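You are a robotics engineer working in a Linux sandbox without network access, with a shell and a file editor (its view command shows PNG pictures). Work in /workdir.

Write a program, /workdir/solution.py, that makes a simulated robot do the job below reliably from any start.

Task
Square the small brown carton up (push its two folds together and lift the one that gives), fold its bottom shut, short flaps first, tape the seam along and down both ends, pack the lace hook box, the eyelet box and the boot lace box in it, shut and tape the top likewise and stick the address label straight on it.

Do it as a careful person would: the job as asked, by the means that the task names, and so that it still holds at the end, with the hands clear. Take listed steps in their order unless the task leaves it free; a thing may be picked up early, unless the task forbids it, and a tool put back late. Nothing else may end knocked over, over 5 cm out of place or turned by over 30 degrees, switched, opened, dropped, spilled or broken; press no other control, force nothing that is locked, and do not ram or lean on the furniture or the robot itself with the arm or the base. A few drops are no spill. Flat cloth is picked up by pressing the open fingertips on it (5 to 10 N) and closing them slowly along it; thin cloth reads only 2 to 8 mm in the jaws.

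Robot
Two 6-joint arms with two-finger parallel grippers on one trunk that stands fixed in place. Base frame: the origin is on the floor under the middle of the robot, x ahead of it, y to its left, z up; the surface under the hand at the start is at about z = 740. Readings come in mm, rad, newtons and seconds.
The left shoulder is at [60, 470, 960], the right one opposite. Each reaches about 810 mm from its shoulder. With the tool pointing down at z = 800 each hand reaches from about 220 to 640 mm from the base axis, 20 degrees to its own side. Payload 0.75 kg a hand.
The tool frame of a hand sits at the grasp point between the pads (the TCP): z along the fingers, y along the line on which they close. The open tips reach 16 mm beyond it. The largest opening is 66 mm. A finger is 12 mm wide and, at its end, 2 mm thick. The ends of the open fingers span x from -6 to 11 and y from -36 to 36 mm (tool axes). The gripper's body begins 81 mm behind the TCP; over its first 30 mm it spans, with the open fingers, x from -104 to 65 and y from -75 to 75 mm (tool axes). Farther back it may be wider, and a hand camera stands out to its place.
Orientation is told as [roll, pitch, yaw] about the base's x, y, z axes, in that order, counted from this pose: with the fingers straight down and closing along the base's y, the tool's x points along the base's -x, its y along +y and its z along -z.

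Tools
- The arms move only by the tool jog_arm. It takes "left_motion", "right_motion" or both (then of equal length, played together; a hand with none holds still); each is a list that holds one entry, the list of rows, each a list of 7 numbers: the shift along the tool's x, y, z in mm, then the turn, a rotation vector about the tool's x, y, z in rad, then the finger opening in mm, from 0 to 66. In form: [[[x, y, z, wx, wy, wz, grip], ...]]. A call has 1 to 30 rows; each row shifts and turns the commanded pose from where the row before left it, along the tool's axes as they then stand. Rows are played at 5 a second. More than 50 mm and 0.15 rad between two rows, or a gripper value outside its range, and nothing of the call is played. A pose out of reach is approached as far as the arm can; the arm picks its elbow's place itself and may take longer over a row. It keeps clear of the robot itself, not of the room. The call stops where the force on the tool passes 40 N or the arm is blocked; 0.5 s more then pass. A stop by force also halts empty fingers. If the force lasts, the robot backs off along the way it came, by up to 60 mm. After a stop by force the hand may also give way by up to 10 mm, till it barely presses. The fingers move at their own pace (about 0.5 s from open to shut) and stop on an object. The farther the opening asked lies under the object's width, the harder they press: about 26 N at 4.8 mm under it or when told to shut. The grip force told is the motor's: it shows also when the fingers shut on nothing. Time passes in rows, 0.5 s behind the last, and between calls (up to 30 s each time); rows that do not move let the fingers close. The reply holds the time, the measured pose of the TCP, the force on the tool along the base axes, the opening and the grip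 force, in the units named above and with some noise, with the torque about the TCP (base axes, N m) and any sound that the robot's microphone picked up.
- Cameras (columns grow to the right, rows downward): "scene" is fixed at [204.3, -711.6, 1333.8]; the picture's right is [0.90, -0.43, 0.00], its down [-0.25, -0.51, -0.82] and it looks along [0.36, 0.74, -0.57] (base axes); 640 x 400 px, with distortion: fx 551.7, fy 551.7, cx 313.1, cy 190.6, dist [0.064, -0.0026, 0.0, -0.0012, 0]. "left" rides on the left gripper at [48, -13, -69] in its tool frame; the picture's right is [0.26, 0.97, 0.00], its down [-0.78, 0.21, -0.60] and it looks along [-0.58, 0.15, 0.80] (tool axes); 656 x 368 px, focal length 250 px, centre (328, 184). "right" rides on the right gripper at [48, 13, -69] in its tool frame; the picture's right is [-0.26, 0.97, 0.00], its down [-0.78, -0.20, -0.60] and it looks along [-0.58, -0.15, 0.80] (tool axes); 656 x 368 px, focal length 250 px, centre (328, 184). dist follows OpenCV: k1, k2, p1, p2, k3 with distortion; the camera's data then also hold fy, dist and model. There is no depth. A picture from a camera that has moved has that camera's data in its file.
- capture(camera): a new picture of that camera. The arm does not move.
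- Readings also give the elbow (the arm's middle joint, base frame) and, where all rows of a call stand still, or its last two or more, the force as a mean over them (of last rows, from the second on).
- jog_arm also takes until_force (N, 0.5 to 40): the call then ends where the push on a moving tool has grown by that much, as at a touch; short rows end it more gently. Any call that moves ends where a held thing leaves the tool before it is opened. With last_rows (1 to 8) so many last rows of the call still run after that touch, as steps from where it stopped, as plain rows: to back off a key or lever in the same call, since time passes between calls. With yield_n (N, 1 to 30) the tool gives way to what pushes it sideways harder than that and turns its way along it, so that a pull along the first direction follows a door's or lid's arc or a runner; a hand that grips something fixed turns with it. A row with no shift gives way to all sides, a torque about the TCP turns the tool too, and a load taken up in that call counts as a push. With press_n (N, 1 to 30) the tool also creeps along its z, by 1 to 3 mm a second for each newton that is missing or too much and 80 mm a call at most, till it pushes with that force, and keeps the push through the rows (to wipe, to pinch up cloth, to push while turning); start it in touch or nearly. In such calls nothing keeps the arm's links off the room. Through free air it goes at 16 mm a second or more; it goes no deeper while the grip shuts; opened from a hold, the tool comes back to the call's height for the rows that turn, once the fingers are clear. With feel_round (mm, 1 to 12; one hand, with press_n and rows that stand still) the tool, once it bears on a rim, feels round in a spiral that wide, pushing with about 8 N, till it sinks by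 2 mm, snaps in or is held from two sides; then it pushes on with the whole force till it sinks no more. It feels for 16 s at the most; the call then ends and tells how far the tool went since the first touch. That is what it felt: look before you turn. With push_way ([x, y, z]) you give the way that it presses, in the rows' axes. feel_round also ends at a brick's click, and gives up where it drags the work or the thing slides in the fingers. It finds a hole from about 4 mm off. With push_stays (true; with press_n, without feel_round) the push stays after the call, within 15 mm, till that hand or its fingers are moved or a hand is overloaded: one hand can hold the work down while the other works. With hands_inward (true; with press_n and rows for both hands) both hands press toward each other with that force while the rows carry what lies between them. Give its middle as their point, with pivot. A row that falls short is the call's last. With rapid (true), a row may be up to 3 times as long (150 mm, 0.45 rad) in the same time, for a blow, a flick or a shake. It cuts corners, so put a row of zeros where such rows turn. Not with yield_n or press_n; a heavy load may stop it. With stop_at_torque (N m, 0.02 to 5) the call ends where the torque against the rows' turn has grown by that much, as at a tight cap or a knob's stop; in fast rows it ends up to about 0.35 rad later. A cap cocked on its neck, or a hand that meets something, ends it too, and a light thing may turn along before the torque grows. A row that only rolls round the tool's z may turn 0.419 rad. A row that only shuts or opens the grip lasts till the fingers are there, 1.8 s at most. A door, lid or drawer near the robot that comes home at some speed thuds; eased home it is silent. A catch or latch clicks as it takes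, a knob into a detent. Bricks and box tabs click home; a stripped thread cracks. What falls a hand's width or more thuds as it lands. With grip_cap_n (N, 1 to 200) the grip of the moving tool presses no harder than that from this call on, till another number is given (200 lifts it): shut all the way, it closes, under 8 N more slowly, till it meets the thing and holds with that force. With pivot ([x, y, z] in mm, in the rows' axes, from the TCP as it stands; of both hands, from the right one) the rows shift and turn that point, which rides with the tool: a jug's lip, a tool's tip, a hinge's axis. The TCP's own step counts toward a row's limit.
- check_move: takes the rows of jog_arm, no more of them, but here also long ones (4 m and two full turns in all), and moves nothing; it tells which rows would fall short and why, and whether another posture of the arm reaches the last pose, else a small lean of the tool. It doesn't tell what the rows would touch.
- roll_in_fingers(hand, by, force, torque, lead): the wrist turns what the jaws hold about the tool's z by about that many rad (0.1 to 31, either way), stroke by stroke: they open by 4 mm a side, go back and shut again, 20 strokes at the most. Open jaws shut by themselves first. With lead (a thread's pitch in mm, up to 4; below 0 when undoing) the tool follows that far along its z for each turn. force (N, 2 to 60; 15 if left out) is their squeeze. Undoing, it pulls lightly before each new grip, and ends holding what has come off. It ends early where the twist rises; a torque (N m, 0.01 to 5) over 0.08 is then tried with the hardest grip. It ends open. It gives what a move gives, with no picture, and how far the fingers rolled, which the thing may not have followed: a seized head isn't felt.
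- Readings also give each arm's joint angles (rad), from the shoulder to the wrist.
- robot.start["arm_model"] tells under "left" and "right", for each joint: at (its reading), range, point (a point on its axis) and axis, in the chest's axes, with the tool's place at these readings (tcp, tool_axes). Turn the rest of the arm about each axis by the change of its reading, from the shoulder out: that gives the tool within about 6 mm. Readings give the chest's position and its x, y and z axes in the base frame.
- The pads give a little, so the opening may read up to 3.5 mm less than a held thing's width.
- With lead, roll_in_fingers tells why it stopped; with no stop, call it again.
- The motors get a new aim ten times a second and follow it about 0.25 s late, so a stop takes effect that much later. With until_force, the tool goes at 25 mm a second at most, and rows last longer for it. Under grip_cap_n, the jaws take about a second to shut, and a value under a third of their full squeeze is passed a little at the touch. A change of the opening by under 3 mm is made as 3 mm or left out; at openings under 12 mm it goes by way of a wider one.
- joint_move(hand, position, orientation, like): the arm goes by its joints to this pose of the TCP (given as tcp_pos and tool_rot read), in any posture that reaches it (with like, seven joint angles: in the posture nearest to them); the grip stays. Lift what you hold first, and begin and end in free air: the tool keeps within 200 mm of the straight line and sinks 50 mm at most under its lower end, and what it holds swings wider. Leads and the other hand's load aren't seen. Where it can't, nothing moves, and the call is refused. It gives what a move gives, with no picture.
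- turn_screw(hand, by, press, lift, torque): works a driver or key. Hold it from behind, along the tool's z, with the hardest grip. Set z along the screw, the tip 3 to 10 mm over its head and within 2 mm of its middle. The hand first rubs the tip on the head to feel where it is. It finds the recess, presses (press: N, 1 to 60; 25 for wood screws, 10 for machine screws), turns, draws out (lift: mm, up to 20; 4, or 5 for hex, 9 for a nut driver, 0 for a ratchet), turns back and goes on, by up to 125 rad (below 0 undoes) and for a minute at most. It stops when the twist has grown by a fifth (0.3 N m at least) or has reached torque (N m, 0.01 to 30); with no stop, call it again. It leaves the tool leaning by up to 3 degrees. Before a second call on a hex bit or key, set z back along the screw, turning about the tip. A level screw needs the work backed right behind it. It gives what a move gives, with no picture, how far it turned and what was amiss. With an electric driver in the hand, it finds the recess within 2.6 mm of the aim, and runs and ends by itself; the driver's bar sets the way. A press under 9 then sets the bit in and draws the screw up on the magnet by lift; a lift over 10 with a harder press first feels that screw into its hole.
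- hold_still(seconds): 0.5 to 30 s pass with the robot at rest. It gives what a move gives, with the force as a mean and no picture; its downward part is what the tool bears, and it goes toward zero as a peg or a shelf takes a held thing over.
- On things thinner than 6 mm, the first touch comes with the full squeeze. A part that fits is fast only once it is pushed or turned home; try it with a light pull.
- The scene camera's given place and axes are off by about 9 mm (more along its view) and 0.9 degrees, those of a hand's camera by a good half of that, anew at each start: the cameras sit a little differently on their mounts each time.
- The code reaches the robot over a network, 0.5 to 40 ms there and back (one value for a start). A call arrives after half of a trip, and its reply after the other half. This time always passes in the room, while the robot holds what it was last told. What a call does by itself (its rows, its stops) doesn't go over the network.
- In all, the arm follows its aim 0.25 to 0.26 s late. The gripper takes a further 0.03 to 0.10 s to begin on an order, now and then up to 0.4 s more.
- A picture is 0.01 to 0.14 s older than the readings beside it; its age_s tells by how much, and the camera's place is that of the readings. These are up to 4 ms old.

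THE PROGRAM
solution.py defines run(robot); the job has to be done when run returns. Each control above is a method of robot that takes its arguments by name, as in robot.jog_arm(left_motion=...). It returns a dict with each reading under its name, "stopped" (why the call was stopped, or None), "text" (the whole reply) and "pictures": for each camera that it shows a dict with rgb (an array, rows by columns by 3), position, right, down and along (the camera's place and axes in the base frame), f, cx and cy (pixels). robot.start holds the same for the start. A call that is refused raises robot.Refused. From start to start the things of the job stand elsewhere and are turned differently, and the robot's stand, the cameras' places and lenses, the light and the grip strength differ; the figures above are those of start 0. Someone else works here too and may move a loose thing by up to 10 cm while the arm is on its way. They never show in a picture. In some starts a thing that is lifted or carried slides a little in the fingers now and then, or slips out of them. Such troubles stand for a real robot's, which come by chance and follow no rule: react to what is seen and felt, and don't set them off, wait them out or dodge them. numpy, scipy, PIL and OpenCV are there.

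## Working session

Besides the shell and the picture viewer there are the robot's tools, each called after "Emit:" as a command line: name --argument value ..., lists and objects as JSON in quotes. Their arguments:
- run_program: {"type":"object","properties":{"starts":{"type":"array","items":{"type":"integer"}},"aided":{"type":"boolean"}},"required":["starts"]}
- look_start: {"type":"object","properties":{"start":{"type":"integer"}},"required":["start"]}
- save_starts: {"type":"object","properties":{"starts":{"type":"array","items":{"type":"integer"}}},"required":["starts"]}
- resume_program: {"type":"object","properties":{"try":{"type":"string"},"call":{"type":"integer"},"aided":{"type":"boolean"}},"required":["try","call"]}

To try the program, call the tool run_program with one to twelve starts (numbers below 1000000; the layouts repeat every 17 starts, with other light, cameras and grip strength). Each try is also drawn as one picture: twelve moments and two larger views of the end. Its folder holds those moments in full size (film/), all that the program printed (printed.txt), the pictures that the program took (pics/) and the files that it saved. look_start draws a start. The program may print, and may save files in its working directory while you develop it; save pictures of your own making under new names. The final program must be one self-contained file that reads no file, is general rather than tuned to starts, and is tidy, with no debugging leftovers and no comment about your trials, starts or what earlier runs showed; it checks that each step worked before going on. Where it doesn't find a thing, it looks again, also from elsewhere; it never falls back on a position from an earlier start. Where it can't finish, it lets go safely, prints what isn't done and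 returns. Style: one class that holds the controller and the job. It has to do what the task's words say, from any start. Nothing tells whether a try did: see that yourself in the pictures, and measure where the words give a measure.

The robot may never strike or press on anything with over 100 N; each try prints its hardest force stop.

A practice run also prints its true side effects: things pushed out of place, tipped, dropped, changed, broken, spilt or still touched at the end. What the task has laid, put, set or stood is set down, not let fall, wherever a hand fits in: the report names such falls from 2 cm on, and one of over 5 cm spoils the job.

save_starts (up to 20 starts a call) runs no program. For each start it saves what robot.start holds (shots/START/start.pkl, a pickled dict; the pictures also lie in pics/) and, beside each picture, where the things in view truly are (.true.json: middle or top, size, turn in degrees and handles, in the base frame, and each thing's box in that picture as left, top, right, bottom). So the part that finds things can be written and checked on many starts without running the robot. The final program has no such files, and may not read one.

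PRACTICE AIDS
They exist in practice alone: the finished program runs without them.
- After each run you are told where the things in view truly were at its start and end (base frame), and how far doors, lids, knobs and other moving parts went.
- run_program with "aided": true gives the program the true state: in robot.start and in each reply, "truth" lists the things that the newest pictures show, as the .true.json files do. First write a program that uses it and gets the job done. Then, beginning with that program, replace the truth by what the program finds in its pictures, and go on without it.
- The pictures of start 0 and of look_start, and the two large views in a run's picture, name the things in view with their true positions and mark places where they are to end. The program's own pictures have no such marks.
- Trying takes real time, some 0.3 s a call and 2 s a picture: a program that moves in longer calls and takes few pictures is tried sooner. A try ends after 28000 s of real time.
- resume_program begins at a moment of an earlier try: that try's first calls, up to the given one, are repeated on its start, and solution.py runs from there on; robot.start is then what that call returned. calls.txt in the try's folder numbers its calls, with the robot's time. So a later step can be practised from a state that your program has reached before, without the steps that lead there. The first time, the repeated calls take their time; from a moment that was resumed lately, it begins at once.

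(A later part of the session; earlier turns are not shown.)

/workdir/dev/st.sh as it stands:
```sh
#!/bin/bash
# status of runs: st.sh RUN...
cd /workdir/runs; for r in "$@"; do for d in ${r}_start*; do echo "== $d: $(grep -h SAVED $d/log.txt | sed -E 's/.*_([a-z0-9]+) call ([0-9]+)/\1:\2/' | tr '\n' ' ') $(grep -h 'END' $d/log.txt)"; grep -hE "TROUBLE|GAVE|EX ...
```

```bash
cd /workdir; grep -A12 "^top" tmp/top.txt | sed -n 40,56p | cut -c1-130; dev/st.sh 088; cat dev/lg.sh
```

```text
11589 agent     20   0  620992 198888  60392 S   8.7   4.9   0:13.56 python3.13
11573 agent     20   0  621936 199560  60276 S   7.9   4.9   0:12.61 python3.13
--
top - 12:22:12 up  7:13,  0 users,  load average: 0.37, 0.58, 0.46
Tasks: 103 total, 1 running, 102 sleep, 0 d-sleep, 0 stopped, 0 zombie
%Cpu(s):  6.1 us,  0.8 sy,  0.0 ni, 92.5 id,  0.0 wa,  0.0 hi,  0.1 si,  0.4 st 
MiB Mem :   3984.7 total,   2531.1 free,   1276.6 used,    404.7 buff/cache     
MiB Swap:      0.0 total,      0.0 free,      0.0 used.   2708.2 avail Mem 

  PID USER      PR  NI    VIRT    RES    SHR S  %CPU  %MEM     TIME+ COMMAND
11573 agent     20   0  621936 200280  60276 S   3.4   4.9   0:16.66 python3.13
11606 agent     20   0  621936 199860  60248 S   1.6   4.9   0:16.15 python3.13
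11615 agent     20   0  623936 202048  60272 S   1.6   5.0   0:16.01 python3.13
11593 agent     20   0  619992 198104  60168 S   1.6   4.9   0:15.93 python3.13
11589 agent     20   0  620992 199228  60392 S   1.5   4.9   0:15.40 python3.13
11577 agent     20   0  644628 222700  60348 S   1.3   5.5   0:16.63 python3.13
--
== 088_start11: survey:99 square:167 stand:190 short:211 crease1:258 shift1:284  [536 1084s] END real 957
[223 487s]   !! jog_arm ['stopped in row 2 (right hand): the held thing left the tool'] [ 2.4 -0.7  1.3] [-3.8 -5.3 -1.5]
[244 543s]   !! jog_arm ['stopped in row 3 (right hand): the held thing left the tool'] [ 0.4 -0.3  0.3] [-4.6 -3.2 -1.6]
[314 690s] TROUBLE tape1 there is no room for the right hand @shut_and_tape>start_tape>prepare
[380 807s] TROUBLE tape1 there is no room for the right hand @shut_and_tape>start_tape>prepare
[439 916s] TROUBLE tape1 there is no room for the right hand @shut_and_tape>start_tape>prepare
[503 1028s] TROUBLE tape1 there is no room for the right hand @shut_and_tape>start_tape>prepare
[536 1084s] GAVE UP tape1
== 088_start12: survey:97 square:148 stand:175 short:195 crease1:242 shift1:271  [566 1075s] END real 930
[207 456s]   !! jog_arm ['stopped in row 4 (right hand): the held thing left the tool'] [-0.9  0.9 -2. ] [-5.6 -6.2 -1.7]
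[335 699s] TROUBLE tape1 the tape did not stick @shut_and_tape>finish_tape>touch_wall>roll_on_wall
[404 811s] TROUBLE tape1 there is no room for the right hand @shut_and_tape>start_tape>prepare
[470 918s] TROUBLE tape1 there is no room for the right hand @shut_and_tape>start_tape>prepare
[532 1021s] TROUBLE tape1 there is no room for the right hand @shut_and_tape>start_tape>prepare
[566 1075s] GAVE UP tape1
== 088_start27: survey:106 square:146 stand:171 short:191 crease1:238 shift1:262  [420 881s] END real 784
[203 420s]   !! jog_arm ['stopped in row 2 (right hand): the held thing left the tool'] [-0.8 -0.2 -2. ] [-4.3 -5.9 -2.6]
[224 474s]   !! jog_arm ['stopped in row 2 (right hand): the held thing left the tool'] [ 0.1  0.1 -0.8] [-1.2 -1.2  1.5]
[283 598s] TROUBLE tape1 there is no room for the right hand @shut_and_tape>fetch_gun>reach_for>prepare
[321 678s] TROUBLE tape1 there is no room for the right hand @shut_and_tape>fetch_gun>reach_for>prepare
[361 759s] TROUBLE tape1 there is no room for the right hand @shut_and_tape>fetch_gun>reach_for>prepare
[401 839s] TROUBLE tape1 there is no room for the right hand @shut_and_tape>fetch_gun>reach_for>prepare
[420 881s] GAVE UP tape1
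== 088_start34: survey:108 square:158 stand:185 short:206 crease1:251 shift1:280 tape1:480 turn:508 shift2:532 pack0:579 pack1:622 pack2:709 crease2:802 tape2:896 label:968  [968 1791s] END real 1777
[237 494s]   !! jog_arm ['stopped in row 2 (right hand): the held thing left the tool'] [ 1.3 -1.4  2.2] [3.2 2.  1.5]
[372 733s] TROUBLE tape1 the tape does not run along the seam and down both ends in one piece @shut_and_tape
[656 1192s] TROUBLE pack2 the fingers missed the boot lace box @pack>pick
[734 1348s]   !! jog_arm ['stopped in row 3 (right hand): the held thing left the tool'] [ 0.1  0.4 -0.1] [3.9 2.2 0.9]
[738 1368s] TROUBLE crease2 the fingers missed the short flap @crease_short_flaps>crease_short_flap
[788 1476s]   !! jog_arm ['stopped in row 3 (right hand): the held thing left the tool'] [ 1.1 -0.2  1.7] [2.7 3.4 2.7]
== 088_start4: survey:98 square:146  [260 549s] END real 444
[152 345s] TROUBLE stand the fingers missed the flap @stand_up>carry_by_flap
[173 390s] TROUBLE stand there is no room for the right hand @stand_up>reach_for>prepare
[218 465s] TROUBLE stand there is no room for the right hand @stand_up>reach_for>prepare
[239 506s] TROUBLE stand there is no room for the right hand @stand_up>reach_for>prepare
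[260 549s] GAVE UP stand
== 088_start8: survey:97  [225 484s] END real 393
[157 340s] TROUBLE square there is no room for the left hand @square_up>reach_for>prepare
[174 380s] TROUBLE square there is no room for the left hand @square_up>reach_for>prepare
[191 414s] TROUBLE square there is no room for the left hand @square_up>reach_for>prepare
[208 449s] TROUBLE square there is no room for the left hand @square_up>reach_for>prepare
[225 484s] GAVE UP square
#!/bin/bash
# condensed log of a run: lg.sh RUN [from-pattern] [to-pattern]
f=$(ls -d /workdir/runs/$1*|head -1)/log.txt
awk -v a="${2:-.}" -v b="${3:-ZZZ}" '$0~a{p=1} p{print} p&&$0~b{exit}' $f | grep -v -E "\.settle|SAVED|LOADED|^ |^$" | sed -E 's/ +/ /g; s/\[ /[/g; s/\. / /g; s/\.\]/]/g; s/ \]/]/g; s/tilt 0 //; s/ 0\.0s$//; s/ [0-9]+s\]/]/; s/'"'"'//g' | cut -c1-${W:-230}
```

```bash
cd /workdir; grep -n "=====" runs/088_start8/log.txt | head -3; sed -n '/===== square/,$p' runs/088_start8/log.txt | cut -c1-250 | head -60
```

```text
1:[0 0s] ===== survey
13:[97 214s] ===== square
52:[174 380s] ===== square
[97 214s] ===== square
[97 214s]   choose left (0, 54, 90) room 13 [  44.   30.   96. -134.  -35.   12.] 0.0s
[101 223s]   measure carton [31] from [ 390.1 -104.   -88.2    2. ] to [ 388.9 -103.7  -87.9    2. ] sup 0.94 sh 0.99 TRUE [ 395. -104.  742.] -88.0 tilt 0 W 2.0 {}
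[101 223s]   choose right (90,) room 39 [  6.  12. 120.  33.  51. -18.] 0.0s
[104 225s]   measure carton [32, 33] from [ 388.9 -103.7  -87.9    2. ] to [ 388.9 -104.4  -87.4    2. ] sup 0.97 sh 0.99 TRUE [ 395. -104.  742.] -88.0 tilt 0 W 2.0 {}
[105 227s]    .open_carton:1101  L tip[383.3  8.4 752 ] m[-0.5 1 -1.5] F[-7 8 5] R tip[396.6 -338.8 765.4] m[-3 -0.9 0.1] F[-0 0 5] TRUE [ 395. -104.  742.] -88.0 tilt 0 W 2.0 {}
[106 228s]    .settle:462  L tip[383.3  6.5 753.1] m[-0.4 -1 -0.3] F[-8 10 6] R tip[401 -339.3 764.7] m[1.4 -1.4 -0.6] F[-10 -1  4] 
[107 228s]    .settle:462  R tip[401.2 -338.1 765.3] m[1.6 -0.2 0 ] F[5 1 -3] 
[108 229s]    .settle:462  R tip[398.6 -337.5 764.3] m[-1  0.5 -0.9] F[11 -0 -6] 
[109 231s]    .open_carton:1103  L tip[382.5  6.5 740.7] m[-1.3 1 -0.7] F[-9 16 15] 
[110 232s]    .open_carton:1104  L tip[385.9 -2 740.9] m[1.6 0.5 1.2] F[-9 10 6] 
[111 233s]    .break_open:1063  R tip[395.8 -337  747.4] m[-3.8 0 -1.1] F[-4 -4 16] 
[112 234s]    .break_open:1065  R tip[395.8 -334.5 755.3] m[-3.7 0.5 -1.6] F[5 0 -9] 
[113 235s]    .settle:462  R tip[399.2 -334  757.1] m[-0.3 1  0.2] F[-1 1 -8] 
[114 236s]    .settle:462  R tip[399.7 -336.3 756.7] m[0.3 -1.3 -0.2] F[5 0 -8] 
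[115 237s]    .settle:462  R tip[401.2 -334.9 757 ] m[1.7 0.2 0.1] F[9 -1 -8] 
[116 238s]    .break_open:1069  L tip[385.6 -4.8 741.1] m[1.4 -2.3 1.3] F[-2 7 10] R tip[399.7 -324.4 757.7] m[0.6 2.6 0.9] F[1 -4 -4] w41.0 g2.3 TRUE [ 395. -103.  742.] -88.0 tilt 0 W 2.0 {}
[117 240s]    .break_open:1069  L tip[386.8 -5.4 740.9] m[2.6 -2.9 1.2] F[-5 20 9] R tip[404.1 -322.2 759.9] m[5.2 0.9 3 ] F[-1 -19 -2] w43.4 g8.3 TRUE [ 397. -103.  742.] -87.0 tilt 0 W 2.6 {}
[118 242s]    .break_open:1069  L tip[386.8 -5.4 740.9] m[2.6 -2.9 1.2] F[-5 20 10] R tip[405.6 -319.3 796 ] m[6.9 -2.4 3.9] F[ 0 -20 -7] w43.4 g8.3 TRUE [ 397. -102.  753.] -87.0 tilt 6 W 2.6 {}
[119 244s]    .break_open:1069  L tip[387.7 -4.8 740.9] m[3.5 -2.3 1.2] F[-4 12 10] R tip[402.1 -296.1 835.5] m[4.3 1.5 3.7] F[0 -9 -7] w41.3 g3.8 TRUE [ 397. -103.  742.] -88.0 tilt 0 W 36.6 {}
[120 246s]    .open_carton:1106  L tip[389.5 -3.4 741.1] m[5.3 -0.8 1.4] F[0 4 4] R tip[402.9 -293.9 836.3] m[5.5 -4.3 3.5] F[-3 -9 -2] w41.1 g2.4 TRUE [ 399. -101.  742.] -88.0 tilt 0 W 37.0 {}
[121 249s]    .open_carton:1107  R tip[397.1 -195.8 893.1] m[4 -1  1.5] F[-9 -9 0] w40.8 g1.7 TRUE [ 398. -103.  744.] -88.0 tilt 0 W 85.5 {}
[122 250s]    .open_carton:1111  R tip[398.8 -195.5 890.5] m[5.7 0.4 4.9] F[3 -4 11] TRUE [ 399. -103.  743.] -88.0 tilt 1 W 86.2 {}
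[123 251s]    .open_carton:1113  L tip[383.6  2.6 750.3] m[-0.4 0.5 -3.7] F[ 8 -10 -9] TRUE [ 398. -102.  742.] -88.0 tilt 0 W 85.5 {}
[125 256s]    .open_carton:1115  R tip[388.3 -79 856 ] m[0.3 3.7 2 ] F[-9 -8 2] TRUE [393. -23. 742.] -88.0 tilt 0 W 38.7 {}
[126 286s]    .wait 0.0 40.1 0.0 TRUE [393. -23. 742.] -88.0 tilt 0 W 38.7 {}
[127 289s]    .open_carton:1117  R tip[393.5 -218.8 896.3] m[-0.7 2.6 -0.1] F[12 6 -4] 
[128 290s]    .open_carton:1119  R tip[395.7 -220.4 936.1] m[1.4 1.1 -0.3] F[2 1 -7] 
[137 308s]   measure carton [34, 35] from [ 388.7 -100.4  -87.4   90. ] to [ 375.3 -113.9  -91.    84.4] sup 0.39 sh 0.77 TRUE [393. -23. 742.] -88.0 tilt 0 W 38.7 {}
[137 308s]   measure carton [34, 35] from [ 395. -120.  -90.   90.] to [ 375.6 -114.4  -90.9   84.7] sup 0.39 sh 0.77 TRUE [393. -23. 742.] -88.0 tilt 0 W 38.7 {}
[141 316s]   measure carton [36, 37] from [ 375. -130. -155.   90.] to [ 325.6  -82.  -140.   130. ] sup 0.00 sh 0.00 TRUE [393. -23. 742.] -88.0 tilt 0 W 38.7 {}
[149 330s]   measure carton [38, 39, 40, 41] from [380. -10.  -5.  90.] to [383.8 -44.5   2.4  90.6] sup 0.41 sh 0.85 TRUE [393. -23. 742.] -88.0 tilt 0 W 38.7 {}
[157 340s]   measure carton [42, 43, 44, 45] from [370.  -5. -85.  90.] to [389.7 -21.9 -87.6  37.3] sup 0.99 sh 0.99 TRUE [393. -23. 742.] -88.0 tilt 0 W 38.7 {}
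[157 340s]   WHY ['label#8/s26@4/6', 'boot lace box#6/s14@5/6', 'label#9/s26@5/6', 'boot lace box#6/s24@5/6', 'label#9/s26@5/6', 'boot lace box#6/s24@5/6', 'boot lace box#6/s20@5/6', 'boot lace box#6/s24@5/6']
[157 340s]   choose left (0, 54, -90) room -8 [ 35.  23. 110.  52.  36.  -3.] 0.1s
[157 340s] TROUBLE square there is no room for the left hand @square_up>reach_for>prepare
[158 342s]    .fingers:477  R tip[442.8 -425.6 1037.5] m[2.4 -0.3 0.6] F[-4 -0 1] 
[163 355s]    .fingers:477  R tip[188.5 -601 1034.9] m[-0.4 1.7 -1.1] F[5 -2 6] 
[174 380s]   measure carton [46, 47, 48] from [389.7 -21.9 -87.6  37.3] to [388.  -23.6 -87.8  38.9] sup 0.95 sh 0.99 TRUE [393. -23. 742.] -88.0 tilt 0 W 38.7 {}
[174 380s] ===== square
[174 380s]   WHY ['label#8/s26@4/6', 'boot lace box#6/s24@5/6', 'label#9/s26@5/6', 'boot lace box#6/s24@5/6', 'label#9/s26@5/6', 'boot lace box#6/s24@5/6', 'boot lace box#6/s20@5/6', 'boot lace box#6/s24@5/6']
[174 380s]   choose left (0, 54, -90) room -8 [ 35.  23. 109.  52.  36.  -3.] 0.1s
[174 380s] TROUBLE square there is no room for the left hand @square_up>reach_for>prepare
[175 381s]    .fingers:477  R tip[186.2 -602.3 1033.5] m[-2.6 0.4 -2.5] F[4 -1 2] w64.3 g0.1 
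[180 390s]    .fingers:477  R tip[187.3 -602.7 1033.7] m[-1.5 -0.1 -2.4] F[3 -4 5] w64.3 g0.1 
[191 414s]   measure carton [49, 50, 51] from [388.  -23.6 -87.8  38.9] to [388.  -23.8 -87.8  38.9] sup 0.96 sh 0.99 TRUE [393. -23. 742.] -88.0 tilt 0 W 38.7 {}
[191 414s] ===== square
[191 414s]   WHY ['label#8/s26@4/6', 'boot lace box#6/s24@5/6', 'label#9/s26@5/6', 'boot lace box#6/s24@5/6', 'label#9/s26@5/6', 'boot lace box#6/s24@5/6', 'boot lace box#6/s20@5/6', 'boot lace box#6/s24@5/6']
[191 414s]   choose left (0, 54, -90) room -9 [ 35.  23. 109.  52.  36.  -3.] 0.1s
[191 414s] TROUBLE square there is no room for the left hand @square_up>reach_for>prepare
[192 416s]    .fingers:477  R tip[185.9 -601 1032.1] m[-2.9 1.6 -3.9] F[5 -3 1] w64.3 g0.1 
[197 425s]    .fingers:477  R tip[188.1 -602.3 1034.2] m[-0.7 0.4 -1.8] F[2 -5 4] w64.3 g0.1 
[208 449s]   measure carton [52, 53, 54] from [388.  -23.8 -87.8  38.9] to [388.1 -23.7 -87.8  38.9] sup 0.96 sh 0.99 TRUE [393. -23. 742.] -88.0 tilt 0 W 38.7 {}
[208 449s] ===== square
[208 449s]   WHY ['label#8/s26@4/6', 'boot lace box#6/s24@5/6', 'label#9/s26@5/6', 'boot lace box#6/s24@5/6', 'label#9/s26@5/6', 'boot lace box#6/s24@5/6', 'boot lace box#6/s20@5/6', 'boot lace box#6/s24@5/6']
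[208 449s]   choose left (0, 54, -90) room -8 [ 35.  23. 109.  52.  36.  -3.] 0.1s
[208 449s] TROUBLE square there is no room for the left hand @square_up>reach_for>prepare
[209 451s]    .fingers:477  R tip[187.1 -601.3 1033.2] m[-1.7 1.3 -2.9] F[4 -3 2] w64.3 g0.0 
[214 460s]    .fingers:477  R tip[188.1 -601.6 1033.8] m[-0.7 1 -2.2] F[3 -4 4] w64.3 g0.1 
[225 484s]   measure carton [55, 56, 57] from [388.1 -23.7 -87.8  38.9] to [388.2 -23.7 -87.8  38.9] sup 0.96 sh 0.99 TRUE [393. -23. 742.] -88.0 tilt 0 W 38.7 {}
```

```bash
cd /workdir; W=260 dev/lg.sh 088_start4 "===== square" "TROUBLE.*no room" | tail -32
```

```text
[120] .open_carton:1104 L tip[432.1 -60.7 741.6] m[1 0.5 2.9] F[0 0 3] TRUE [408 -161 742] -97.0 W 2.0 {}
[121] .break_open:1063 R tip[391.6 -395.2 749.1] m[0.4 -1.3 0.6] F[-8 -2 14] 
[122] .break_open:1065 R tip[392.9 -392 760.5] m[1.4 -0.1 1.9] F[2 -0 -8] TRUE [408 -162 742] -97.0 W 2.0 {}
[126] .break_open:1069 L tip[430.7 -61.5 739.8] m[-0.4 -0.3 1.1] F[-6 12 8] R tip[393.2 -385 758.2] m[0.8 -1 -0.4] F[-9 -7 6] w40.8 g1.8 TRUE [408 -162 742] -96.0 W 2.0 {}
[127] .break_open:1069 L tip[430.7 -61.9 740.1] m[-0.4 -0.7 1.3] F[-2 19 8] R tip[395 -384 759] m[2.8 1.6 0.5] F[-6 -14 4] w43.2 g7.6 TRUE [408 -161 742] -96.0 W 2.0 {}
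[128] .break_open:1069 L tip[431 -62.1 739.9] m[-0.1 -0.9 1.2] F[-2 19 8] R tip[396 -378 797.3] m[3.1 1.5 3.5] F[-4 -15 -6] w42.8 g6.0 TRUE [409 -162 742] -96.0 W 18.1 {}
[129] .break_open:1069 L tip[431.1 -62.4 739.8] m[0 -1.2 1.1] F[2 5 10] R tip[397.9 -360.2 835.7] m[2.8 0.1 2.3] F[-1 -7 -7] w41.2 g2.4 TRUE [409 -163 742] -96.0 W 36.0 {}
[130] .open_carton:1106 L tip[431.2 -62.5 739.7] m[0.1 -1.3 1] F[-7 9 5] R tip[401.1 -360.2 835.6] m[5 -7.9 2.8] F[-6 -8 4] w41.2 g2.7 TRUE [410 -163 742] -95.0 W 36.1 {}
[131] .open_carton:1107 R tip[411 -266.2 891.5] m[3.9 -8.2 -0] F[-12 -10 2] w40.8 g1.4 TRUE [409 -165 743] -96.0 tilt 1 W 83.7 {}
[132] .open_carton:1111 R tip[412.3 -265.5 890.9] m[5.3 -6.5 5.3] F[3 -8 22] TRUE [411 -165 743] -96.0 tilt 1 W 84.1 {}
[133] .open_carton:1113 L tip[428.2 -56.1 753.4] m[-1.1 0.8 0.4] F[11 -14 -7] TRUE [411 -164 742] -96.0 W 85.0 {}
[135] .open_carton:1115 R tip[423.4 -149.3 854.5] m[3.2 -2.7 0.5] F[-8 -9 2] TRUE [408 -162 743] -96.0 tilt 1 W 134.5 {leftB: 3}
[136] .wait 0.0 40.0 0.3 TRUE [409 -160 742] -95.0 tilt 1 W 135.0 {leftB: 3}
[137] .open_carton:1117 R tip[404 -285.2 894.9] m[-0 -0.7 -1.6] F[11 5 -4] TRUE [408 -163 742] -95.0 W 92.1 {}
[138] .open_carton:1119 R tip[405.1 -286.1 934.3] m[1.1 -1.6 -2.2] F[-0 1 -7] 
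[145] measure carton [37, 38] from [418.1 -164.2 -96.7 90] to [416.5 -165.5 -96 91.3] sup 0.83 sh 0.99 TRUE [408 -163 742] -95.0 W 92.1 {}
[146] ===== stand
[146] choose right (0, 27, 0.3, array([350., -185., 92., 90., 0., 0., 0., 0])) room 24 [84 15 121 -70 71 43]
[148] measure carton [39] from [416.5 -165.5 -96 91.3] to [418.1 -163.7 -95.5 87.5] sup 0.82 sh 1.00 TRUE [408 -163 742] -95.0 W 92.1 {}
[149] .stand_up:1177 R tip[286.9 -149.6 891.6] m[-0.5 1.5 -0.2] F[-2 2 4] 
[150] .carry_by_flap:1165 R tip[350.3 -156.9 892.7] m[1.1 0.1 -2.1] F[-4 -8 3] TRUE [408 -163 742] -95.0 W 92.0 {}
[152] .fingers:477 R tip[350.6 -155.8 897.2] m[1.4 1.2 2.4] F[1 1 -3] w8.4 g5.0 TRUE [408 -162 746] -96.0 tilt 4 W 91.7 {backB: -10}
[152] TROUBLE stand the fingers missed the flap @stand_up>carry_by_flap
[153] .fingers:477 R tip[350 -156.3 896.8] m[0.8 0.8 2] F[0 -0 -5] TRUE [405 -161 749] -96.0 tilt 5 W 91.3 {}
[158] .fingers:477 R tip[187.9 -600.7 1034.8] m[-0.9 1.9 -1.3] F[6 -2 6] TRUE [479.8 -195.2 861] -106.0 tilt 90 W 89.6 {}
[169] measure carton [40, 41, 42] from [418.1 -163.7 -95.5 87.5] to [535.6 -206.9 -101.2 75.5] sup 0.22 sh 0.82 TRUE [477 -203.1 861] -106.0 tilt 90 W 82.8 {}
[169] measure carton [40, 41, 42] from [495 -205 -10 87.5] to [523 -192.4 -16.4 91.2] sup 0.40 sh 0.82 TRUE [477 -203.1 861] -106.0 tilt 90 W 82.8 {}
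[173] measure carton [43, 44] from [470 -230 -15 87.5] to [519.6 -195.3 -16.6 81.9] sup 0.79 sh 0.96 TRUE [477 -203.1 861] -106.0 tilt 90 W 82.8 {}
[173] ===== stand
[173] WHY [joint3@27/42, joint3@27/42, joint3@16/31, joint3@17/32, joint3@16/31, joint3@17/32, joint4@27/42, joint4@27/42]
[173] choose right None room -inf 0.0 0.1s
[173] TROUBLE stand there is no room for the right hand @stand_up>reach_for>prepare
```

```bash
cd /workdir; W=260 dev/lg.sh 088_start11 "===== shift1" "TROUBLE"; echo; W=260 dev/lg.sh 088_start27 "===== tape1" "TROUBLE"
```

```text
[258] ===== shift1
[258] choose right (0,) room 69 [38 29 53 2 101 -57]
[260] measure carton [56] from [356.1 -174.6 96.1 87.5 -3.7 90 0.6 90] to [353.7 -181.2 95.3 92.2 -5.1 84.1 -2.3 90] sup 0.70 sh 0.99 TRUE [357.6 -173.3 861] -84.0 tilt 90 W 87.7 {leftB: 94, backB: -5, rightB: 93}
[261] .carry_by_flap:1165 R tip[428.2 -173.7 934.7] m[1.2 0.7 2.8] F[4 4 5] 
[264] .fingers:477 R tip[426.3 -174.6 930.8] m[-0.7 -0.2 -1.2] F[-12 -10 -0] w2.3 g32.9 TRUE [356.6 -172.3 862] -84.0 tilt 90 W 87.7 {leftB: 94, backB: -5, rightB: 92}
[265] .carry_by_flap:1169 R tip[399.4 -204 958.1] m[0.2 -0.2 -1.9] F[13 10 0] w2.3 g32.4 TRUE [359.7 -146.4 881] -137.0 tilt 87 W 87.6 {leftB: 94, backB: -8, rightB: 92}
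[266] .set_down:466 R tip[399.3 -204.1 958.3] m[0.1 -0.3 -1.7] F[13 10 1] w2.3 g32.2 TRUE [359.7 -145.4 882] -137.0 tilt 87 W 87.6 {leftB: 94, backB: -8, rightB: 92}
[268] .set_down:469 R tip[399.2 -204.7 954.8] m[0 -0.9 2.9] F[3 2 4] w2.3 g33.1 TRUE [360.7 -146.4 878] -137.0 tilt 87 W 87.6 {leftB: 94, backB: -8, rightB: 92}
[269] .set_down:469 R tip[399.3 -204.4 946.1] m[0.1 -0.5 -1.8] F[-1 -1 2] w2.3 g32.9 TRUE [360.7 -146.4 870] -137.0 tilt 87 W 87.6 {leftB: 94, backB: -8, rightB: 92}
[270] .set_down:469 R tip[399.4 -204.5 943.5] m[0.2 -0.7 -0.5] F[2 1 4] w2.3 g33.1 TRUE [360.7 -146.4 867] -137.0 tilt 87 W 87.6 {leftB: 94, backB: -8, rightB: 92}
[271] .set_down:469 R tip[399 -204.6 939.3] m[-0.2 -0.8 -0.7] F[2 1 4] w2.3 g33.1 TRUE [360.7 -146.4 863] -137.0 tilt 87 W 87.6 {leftB: 94, backB: -8, rightB: 92}
[272] .set_down:469 R tip[399.6 -204.5 935.3] m[0.4 -0.6 -0.7] F[1 1 4] w2.3 g33.3 TRUE [359.7 -145.4 862] -137.0 tilt 88 W 87.6 {leftB: 94, backB: -7, rightB: 92}
[273] .set_down:469 R tip[399.3 -204.7 931.4] m[0.1 -0.9 -0.5] F[3 1 5] w2.3 g33.1 TRUE [358.7 -144.5 862] -137.0 tilt 90 W 87.5 {leftB: 94, backB: -5, rightB: 92}
[274] .set_down:469 R tip[400.2 -204.1 930.3] m[1 -0.3 2.4] F[7 5 15] w2.3 g33.0 TRUE [358.7 -143.5 861] -137.0 tilt 90 W 87.5 {leftB: 94, backB: -5, rightB: 92}
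[275] .fingers:477 R tip[398.8 -205.1 926.4] m[-0.4 -1.2 -1.5] F[-0 -1 3] 
[276] .shift_carton:1210 R tip[402.7 -209.5 1007.8] m[-1.4 -0.5 0.2] F[0 -1 -6] 
[283] measure carton [57, 58, 59] from [349 -150 43 92.2 -5.1 84.1 -2.3 90] to [356.6 -145.2 43.1 87.4 -4.3 91.4 0.7 90] sup 0.82 sh 0.98 TRUE [358.7 -143.5 861] -137.0 tilt 90 W 87.5 {leftB: 94, backB: -5, rightB: 92}
[284] ===== tape1
[288] measure tape gun [60, 61] from [445.1 -429.8 0 769] to [449.5 -430.5 2.3 769] sup 0.68 sh 0.96 TRUE [448.0, -430.0, 769.0] 0.0 tilt 0
[288] choose right 180 room 36 [16 31 66 40 104 65]
[289] choose left 0 room 57 [79 19 87 -46 36 61]
[291] .face_flaps:1246 L tip[272.9 -101.3 962.2] m[0.1 1 -0.8] F[-3 14 1] R tip[425 -208.1 958.1] m[-0.1 0.3 -3.4] F[9 2 3] 
[295] .shut_long_flaps:1308 L tip[298 -136.4 956.3] m[-5.1 -1.7 2.1] F[-9 19 2] R tip[398.9 -180.1 958.5] m[6.6 -6.7 3.8] F[18 1 3] TRUE [360.3 -144.9 861] -136.0 tilt 90 W 87.2 {leftB: 94, frontB: 30, backB: 26, rightB: 92, backT: 2}
[296] .shut_long_flaps:1314 L tip[291.9 -126.1 959.3] m[-2.4 -0.9 -1.3] F[3 -16 -1] R tip[383.8 -162.5 941.9] m[4.2 -2.7 9.8] F[13 2 7] w50.6 g0.9 TRUE [358.5 -143.7 861] -137.0 tilt 90 W 87.3 {leftB: 94, frontB: 20, backB: 55, rightB: 92, frontT: 2}
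[297] .shut_long_flaps:1314 L tip[290.3 -121.2 959.2] m[-0.8 0.5 -2.6] F[5 -17 -2] R tip[377.9 -156.3 916.3] m[1 0.6 6.5] F[3 -2 11] w50.6 g0.8 TRUE [358.6 -143.6 861] -137.0 tilt 90 W 87.4 {leftB: 94, frontB: 15, backB: 90, rightB: 92}
[298] .shut_long_flaps:1314 L tip[318.6 -152.8 923.7] m[0.5 -2.1 11.4] F[-1 -3 10] R tip[379 -157 916.2] m[2.1 -0.1 6.5] F[0 -3 12] w50.6 g1.1 TRUE [359.6 -144.6 861] -137.0 tilt 90 W 87.4 {leftB: 94, frontB: 84, backB: 90, rightB: 92, backT: 2}
[299] .shut_long_flaps:1315 L tip[311.1 -175.2 921.5] m[3.1 -0.3 6.4] F[-6 13 4] TRUE [358.6 -143.6 861] -137.0 tilt 90 W 87.4 {leftB: 94, frontB: 86, backB: 90, rightB: 92, frontT: 2}
[300] .shut_long_flaps:1316 L tip[317 -190.1 922.8] m[1 -0.9 7.7] F[-9 15 4] 
[301] .shut_long_flaps:1317 L tip[316.9 -189.7 917.2] m[1 -0.5 2.1] F[-3 5 21] TRUE [358.6 -143.6 861] -137.0 tilt 90 W 87.4 {leftB: 94, frontB: 90, backB: 90, rightB: 92, frontT: 2}
[305] measure carton [62, 63] from [356.6 -145.2 43.1 87.4 90 90 90 90] to [355.6 -145.9 43.5 86.5 90 84.6 90 90] sup 0.94 sh 0.99 TRUE [358.6 -143.6 861] -137.0 tilt 90 W 87.4 {leftB: 94, frontB: 90, backB: 90, rightB: 92}
[305] WHY [near@0/9]
[305] choose right (35,) room 1 [5 5 167 3 -48 -0]
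[309] measure tape gun [64] from [449.5 -430.5 2.3 769] to [448.3 -430.3 0.4 769] sup 0.55 sh 0.95 TRUE [448.0, -430.0, 769.0] 0.0 tilt 0
[310] .fetch_gun:1356 L tip[317 -189.3 917.2] m[1.1 -0.2 2.1] F[-0 1 22] R tip[371.1 -449.1 763.1] m[-0.5 -0.7 -0.7] F[-2 -2 10] TRUE [358.6 -143.6 861] -137.0 tilt 90 W 87.4 {leftB: 94, frontB: 90, backB: 90, rightB: 92}
[311] .fetch_gun:1358 L tip[317 -189.3 917.2] m[1.1 -0.2 2.1] F[-0 1 21] R tip[387.7 -447.9 752.7] m[-1.9 0.4 -1.1] F[-7 -1 9] 
[313] .fingers:477 L tip[317 -189.3 917.2] m[1.1 -0.2 2.1] F[0 1 22] R tip[390.2 -449 752.8] m[0.6 -0.7 -0.9] F[-3 -2 10] w21.8 g33.3 
[314] .fetch_gun:1366 L tip[317 -189.3 917.2] m[1.1 -0.2 2.1] F[-0 1 22] R tip[590.3 -479.3 840.9] m[0.8 0.4 2.3] F[7 1 -17] w21.8 g33.0 ROLLER[-57 -404.3 -54.5] turned[-0.2 -5.1 -0.2] axle[0 57.3] 
[314] WHY [far@4/35, far@5/35, far@0/35, far@4/35, far@5/35, far@0/35, far@4/34, far@5/34]
[314] choose right (72, 38) room -6 [36 41 17 33 105 91] 0.1s
[314] TROUBLE tape1 there is no room for the right hand @shut_and_tape>start_tape>prepare

[262] ===== tape1
[266] measure tape gun [52, 53] from [587.1 -519.7 119.5 769] to [587 -519.4 119.7 769] sup 0.56 sh 0.88 TRUE [513.0, -496.0, 769.0] -18.0 tilt 0
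[266] choose right 180 room 73 [12 17 88 41 94 65]
[267] choose left 0 room 41 [77 17 91 -36 27 46]
[269] .face_flaps:1246 L tip[259.5 -105.3 962.6] m[0.8 1.4 -0.4] F[-3 14 0] R tip[392.5 -235.9 962.4] m[1.1 -1.9 -0.2] F[2 -1 5] 
[273] .shut_long_flaps:1308 L tip[278 -144.6 956] m[-4.7 -0.6 1.9] F[-6 20 4] R tip[372 -201.3 958] m[5.1 -5.2 3.3] F[17 -1 2] TRUE [330.2 -165 861] -147.0 tilt 90 W 87.2 {leftB: 93, frontB: 31, backB: 28, rightB: 93}
[274] .shut_long_flaps:1314 L tip[274 -134.5 959.6] m[-1.7 -1.4 -1] F[4 -16 -1] R tip[360 -182.7 941] m[3.1 -2.2 8.9] F[6 -2 9] TRUE [328.1 -163.6 861] -148.0 tilt 90 W 87.2 {leftB: 93, frontB: 22, frontT: 2, backB: 58, rightB: 93}
[275] .shut_long_flaps:1314 L tip[271.5 -129.3 959.2] m[-1.6 -0.2 -2.6] F[5 -17 -0] R tip[356 -175.7 917.5] m[1.4 1.4 7.7] F[2 -3 15] w50.6 g0.9 TRUE [328.2 -163.5 861] -148.0 tilt 90 W 87.3 {leftB: 93, frontB: 17, frontT: 3, backB: 90, rightB: 93}
[276] .shut_long_flaps:1314 L tip[293.3 -166.6 924.3] m[-1.3 -4.1 12] F[-1 -2 8] R tip[355.9 -175.3 917.5] m[1.3 1.8 7.7] F[2 -3 13] w50.8 g1.1 TRUE [328.2 -163.5 861] -148.0 tilt 90 W 87.3 {leftB: 93, frontB: 84, frontT: 3, backB: 90, rightB: 93}
[277] .shut_long_flaps:1315 L tip[280.4 -185 921.4] m[-1.2 -1.3 6.3] F[-9 15 4] TRUE [328.2 -162.5 861] -148.0 tilt 90 W 87.3 {leftB: 93, frontB: 88, frontT: 4, backB: 90, rightB: 93}
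[278] .shut_long_flaps:1316 L tip[284.4 -200.5 921.5] m[-2.9 -1.6 6.4] F[-10 18 4] TRUE [327.2 -162.5 861] -148.0 tilt 90 W 87.3 {leftB: 93, frontB: 88, frontT: 4, backB: 90, rightB: 93}
[279] .shut_long_flaps:1317 L tip[284.7 -200.1 918.7] m[-2.6 -1.1 3.6] F[1 -3 23] TRUE [327.2 -162.5 861] -148.0 tilt 90 W 87.3 {leftB: 93, frontB: 90, frontT: 4, backB: 90, rightB: 93}
[283] measure carton [54, 55] from [335.1 -163 32.8 89 90 90 90 90] to [336.4 -160.2 33.5 86.4 89.8 90 83.6 90] sup 0.89 sh 0.97 TRUE [328.2 -163.5 861] -148.0 tilt 90 W 87.3 {leftB: 93, frontB: 90, frontT: 3, backB: 90, rightB: 93}
[283] WHY [far@0/9]
[283] choose right None room -inf 0.0
[283] TROUBLE tape1 there is no room for the right hand @shut_and_tape>fetch_gun>reach_for>prepare
```

```bash
cd /workdir; for s in 8 11 12 4 27 34; do echo == $s; grep -h "measure tape gun" runs/088_start$s/log.txt | head -2 | sed -E 's/ +/ /g' | cut -c1-170; done; W=250 dev/lg.sh 088_start12 "start_tape" "TROUBLE" | sed -E 's/L tip\[[^]]*\] m\[[^]]*\] F\[[^]]*\] //; s/axle.*\] TRUE/TRUE/; s/tilt 90 //; s/(start|finish)_tape|roll_on_wall|touch_wall//'
```

```text
== 8
[96 212s] measure tape gun [29, 30, 26] from [ 470. -505. 10. 769.] to [ 476.2 -509.5 6. 769. ] sup 0.92 sh 0.97 TRUE [476.0, -513.0, 769.0] 5.0 tilt 0
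== 11
[98 210s] measure tape gun [29, 30, 26] from [ 445. -430. 0. 769.] to [ 445.1 -429.8 0. 769. ] sup 0.86 sh 0.97 TRUE [448.0, -430.0, 769.0] 0.0 tilt 0
[288 643s] measure tape gun [60, 61] from [ 445.1 -429.8 0. 769. ] to [ 449.5 -430.5 2.3 769. ] sup 0.68 sh 0.96 TRUE [448.0, -430.0, 769.0] 0.0 tilt 0
== 12
[96 222s] measure tape gun [29, 30, 26] from [ 500. -530. 0. 769.] to [ 505.8 -528.3 0.8 769. ] sup 0.83 sh 0.97 TRUE [498.0, -529.0, 769.0] 0.0 tilt 0
[275 597s] measure tape gun [55, 56] from [ 505.8 -528.3 0.8 769. ] to [ 506.2 -527.5 1.1 769. ] sup 0.81 sh 0.97 TRUE [498.0, -529.0, 769.0] 0.0 tilt 0
== 4
[97 213s] measure tape gun [29, 30, 26] from [ 405. -540. 20. 769.] to [ 409.9 -541.3 22.6 769. ] sup 0.93 sh 0.97 TRUE [402.0, -541.0, 769.0] 23.0 tilt 0
== 27
[105 213s] measure tape gun [29, 30, 26] from [ 585. -520. 120. 769.] to [ 587.1 -519.7 119.5 769. ] sup 0.64 sh 0.84 TRUE [513.0, -496.0, 769.0] -18.0 tilt 0
[266 564s] measure tape gun [52, 53] from [ 587.1 -519.7 119.5 769. ] to [ 587. -519.4 119.7 769. ] sup 0.56 sh 0.88 TRUE [513.0, -496.0, 769.0] -18.0 tilt 0
== 34
[107 212s] measure tape gun [29, 30, 26] from [ 480. -460. 20. 769.] to [ 486.4 -460.1 17.4 769. ] sup 0.81 sh 0.95 TRUE [494.0, -461.0, 769.0] 18.0 tilt 0
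[284 585s] measure tape gun [59, 60] from [ 486.4 -460.1 17.4 769. ] to [ 491.4 -459.3 18. 769. ] sup 0.69 sh 0.93 TRUE [494.0, -461.0, 769.0] 18.0 tilt 0
[308] .:1412 R tip[481 -129 868.7] m[-0.4 3 -0.8] F[21 10 3] w21.7 g32.7 ROLLER[125.9 15.7 -48.1] turned[-0.1 4 0.8] TRUE [367.7 -186.4 861] -149.0 W 91.7 {leftB: 92, 
[310] !! jog_arm [heard: rip] [-0.2 0.1 23.6] [19.7 12 0]
[310] .:1397 R tip[463 -147.7 867.4] m[2.1 -3.6 -1.1] F[20 12 0] w22.1 g32.8 ROLLER[115.9 11.6 -50.1] turned[-0.8 4.7 4.6] TRUE [366.7 -187.4 862] -149.0 W 91.7 {l
[311] .:1405 R tip[452 -153.9 871] m[1.2 -3.6 2.7] F[-11 -4 -13] w23.0 g32.9 ROLLER[114.4 12.8 -47.1] turned[-1.4 4.7 7] TRUE [365.7 -189.4 862] -149.0 W 91.7 {leftB:
[312] !! jog_arm [heard: rip] [0.3 -1 22.5] [-13.7 -6.1 -17.6]
[312] .:1397 R tip[449.5 -154.7 905.4] m[-1.3 -4.5 1.1] F[-14 -6 -18] w23.0 g32.9 ROLLER[113.9 12.1 -14.9] turned[-0.9 4.4 7] TRUE [363.7 -190.4 863] -149.0 tilt 89 W 91.7 {le
[313] !! jog_arm [heard: rip] [0.3 -1.8 23.3] [21.8 10.8 7.1]
[313] .:1416 R tip[475.7 -139.2 905.5] m[2.1 -2.6 -0] F[22 11 7] w21.7 g32.5 ROLLER[118.6 15.9 -13.9] turned[1.7 4.7 1.2] TRUE [368.7 -188.4 861] -149.0 W 91.7 {l
[314] .:1416 R tip[474 -139.3 934.4] m[0.4 -2.7 -0.1] F[-18 -8 -17] w21.7 g32.9 ROLLER[116.2 16.9 14.9] turned[-0.2 5 1.2] axle[1.4 -4.7] 
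[315] .:1416 R tip[443 -156.6 934.1] m[0.7 -1.3 -0.4] F[15 8 4] w21.7 g32.8 ROLLER[83.6 17.1 16] turned[-1.2 4.8 1.6] axle[2.8 -4] 
[316] .:1416 R tip[441.9 -158.4 929.4] m[-0.4 -3.1 2.9] F[11 5 15] w21.7 g33.2 ROLLER[79.2 16.9 10.9] turned[-1 4.9 0.9] TRUE [368.7 -188.4 861] -149.0 W 91.7 {leftB:
[317] .:1423 R tip[441.7 -158.6 929.5] m[-0.6 -3.2 3] F[10 5 14] w21.7 g33.2 ROLLER[80.5 15.8 11] turned[-0.8 4.9 1.2] TRUE [368.7 -188.4 861] -149.0 W 91.7 {leftB
[318] .:1423 R tip[441.5 -158.7 929.5] m[-0.8 -3.3 3] F[7 4 11] w21.7 g33.1 ROLLER[80.3 16.6 11] turned[-1 4.8 1.3] TRUE [368.6 -189.5 861] -149.0 W 91.6 {leftB: 
[319] .:1423 R tip[441.5 -158.8 929.4] m[-0.8 -3.4 2.9] F[5 4 10] w21.7 g32.4 ROLLER[80.3 16.6 11] turned[-1 4.8 1.3] axle[2.5 -3.9] 
[320] .:1423 R tip[441.4 -158.8 929.5] m[-0.9 -3.4 3] F[5 3 10] w21.7 g33.9 ROLLER[80.3 16.6 11] turned[-1 4.8 1.3] axle[2.5 -3.9] 
[321] .:1424 R tip[441.6 -159.2 929.2] m[-0.7 -3.9 2.7] F[5 3 10] w21.7 g32.6 ROLLER[81.3 16.8 11] turned[-0.7 4.8 1.7] TRUE [368.6 -189.5 861] -149.0 W 91.6 {leftB: 93, fr
[322] !! jog_arm [heard: snap] [-1.4 -2.7 25.6] [6 3.7 8.9]
[322] .:1427 R tip[349.6 -214.2 916.8] m[-5.3 -6.4 -9.7] F[6 4 9] w22.4 g33.0 ROLLER[-10.2 11.2 10.2] turned[1.1 6.3 5.6] TRUE [361.6 -177.5 859] -149.0 tilt 89 W 91.6 {leftB:
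[323] .:1427 R tip[284.6 -251.8 909.6] m[-12 -9 -16.9] F[4 2 7] w22.4 g32.6 ROLLER[-84.8 10.2 10.5] turned[1.6 7.4 5.9] TRUE [358.5 -171.5 857] -149.0 tilt 89 W 91.5 {lef
[324] .:1428 R tip[291.6 -243.6 933.1] m[-1.6 1.3 2.6] F[5 3 4] w21.7 g33.1 ROLLER[-86.2 14.6 25] turned[-0.3 7.7 1.9] TRUE [357.5 -171.5 857] -149.0 tilt 89 W 91.5 {left
[325] .:1428 R tip[269.6 -257.4 931.2] m[0.9 2.2 2.7] F[4 -0 3] w21.7 g33.1 ROLLER[-114.2 11.3 19.6] turned[-0.4 7.1 1.2] axle[6.1 -3.9] 
[326] .:1428 R tip[271.4 -259.8 897.8] m[2.7 -0.3 3.3] F[2 -4 3] w21.7 g33.2 ROLLER[-118.5 6 -16.9] turned[0.1 6.7 -0] TRUE [359.5 -170.5 857] -149.0 tilt 89 W 91.5 {leftB: 94
[327] .:1397 R tip[283.4 -252.4 905] m[2.8 -0 4.7] F[3 -0 1] w22.7 g33.0 ROLLER[-117.5 9.2 -21.4] turned[-2.1 8 -4.5] axle[7.2 -3] 
[328] .:1397 R tip[282.3 -249.6 905.7] m[-0.8 1.4 2.7] F[1 -1 3] w22.7 g33.4 ROLLER[-117 11.8 -22.1] turned[-2 7.7 -4.7] axle[7.5 -3] 
[329] .:1397 R tip[283.8 -248 908.8] m[-1.7 1.5 3.1] F[-3 -6 4] w23.0 g32.4 ROLLER[-117.5 11.7 -22] turned[-0.4 7.3 -5.8] TRUE [359.6 -170.5 857] -149.0 tilt 89 W 91.6 {leftB
[330] .:1397 R tip[287.5 -245.7 911.4] m[-0.4 2.4 2.8] F[-1 -1 3] w23.3 g32.8 ROLLER[-117.7 13.5 -20] turned[0.6 6.9 -6.2] TRUE [363.9 -168.7 857] -148.0 tilt 88 W 91.8 {le
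[331] .:1397 R tip[290.1 -246.4 912.7] m[-0 0.3 1.3] F[0 -3 2] w23.3 g33.5 ROLLER[-116.1 11.9 -18.3] turned[0.8 7 -5.7] TRUE [365.1 -167.5 857] -148.0 tilt 88 W 92.0 {leftB:
[332] .:1397 R tip[296.4 -244 919.7] m[3.9 1.3 5.3] F[0 -4 1] w23.3 g32.9 ROLLER[-116.8 16 -13.4] turned[0.2 7.3 -6.1] TRUE [372.3 -163.9 857] -146.0 tilt 88 W 92.2 {leftB: 
[333] .:1397 R tip[300.5 -240.9 926] m[5.8 3.1 8.7] F[-4 -5 2] w23.3 g33.0 ROLLER[-117.2 19.1 -8.3] turned[1 7 -6.4] TRUE [377.5 -161 857] -145.0 tilt 88 W 92.4 {leftB: 92
[334] .:1397 R tip[302 -240.8 927.4] m[5.1 1.8 7.1] F[1 -3 1] w23.3 g32.9 ROLLER[-116.2 19.2 -7.5] turned[1.2 7.1 -6.6] TRUE [378.7 -160.9 857] -145.0 tilt 88 W 92.6 {left
[335] .:1397 R tip[315.2 -235.3 948.1] m[16.2 6.1 24.7] F[5 -2 2] w22.7 g33.5 ROLLER[-106.7 20.3 13.1] turned[-1.6 8.6 -6.2] TRUE [383.7 -157.1 857] -144.0 tilt 88 W 92.6 {le
[335] TROUBLE tape1 the tape did not stick @shut_and_tape>>touch_wall>roll_on_wall
```

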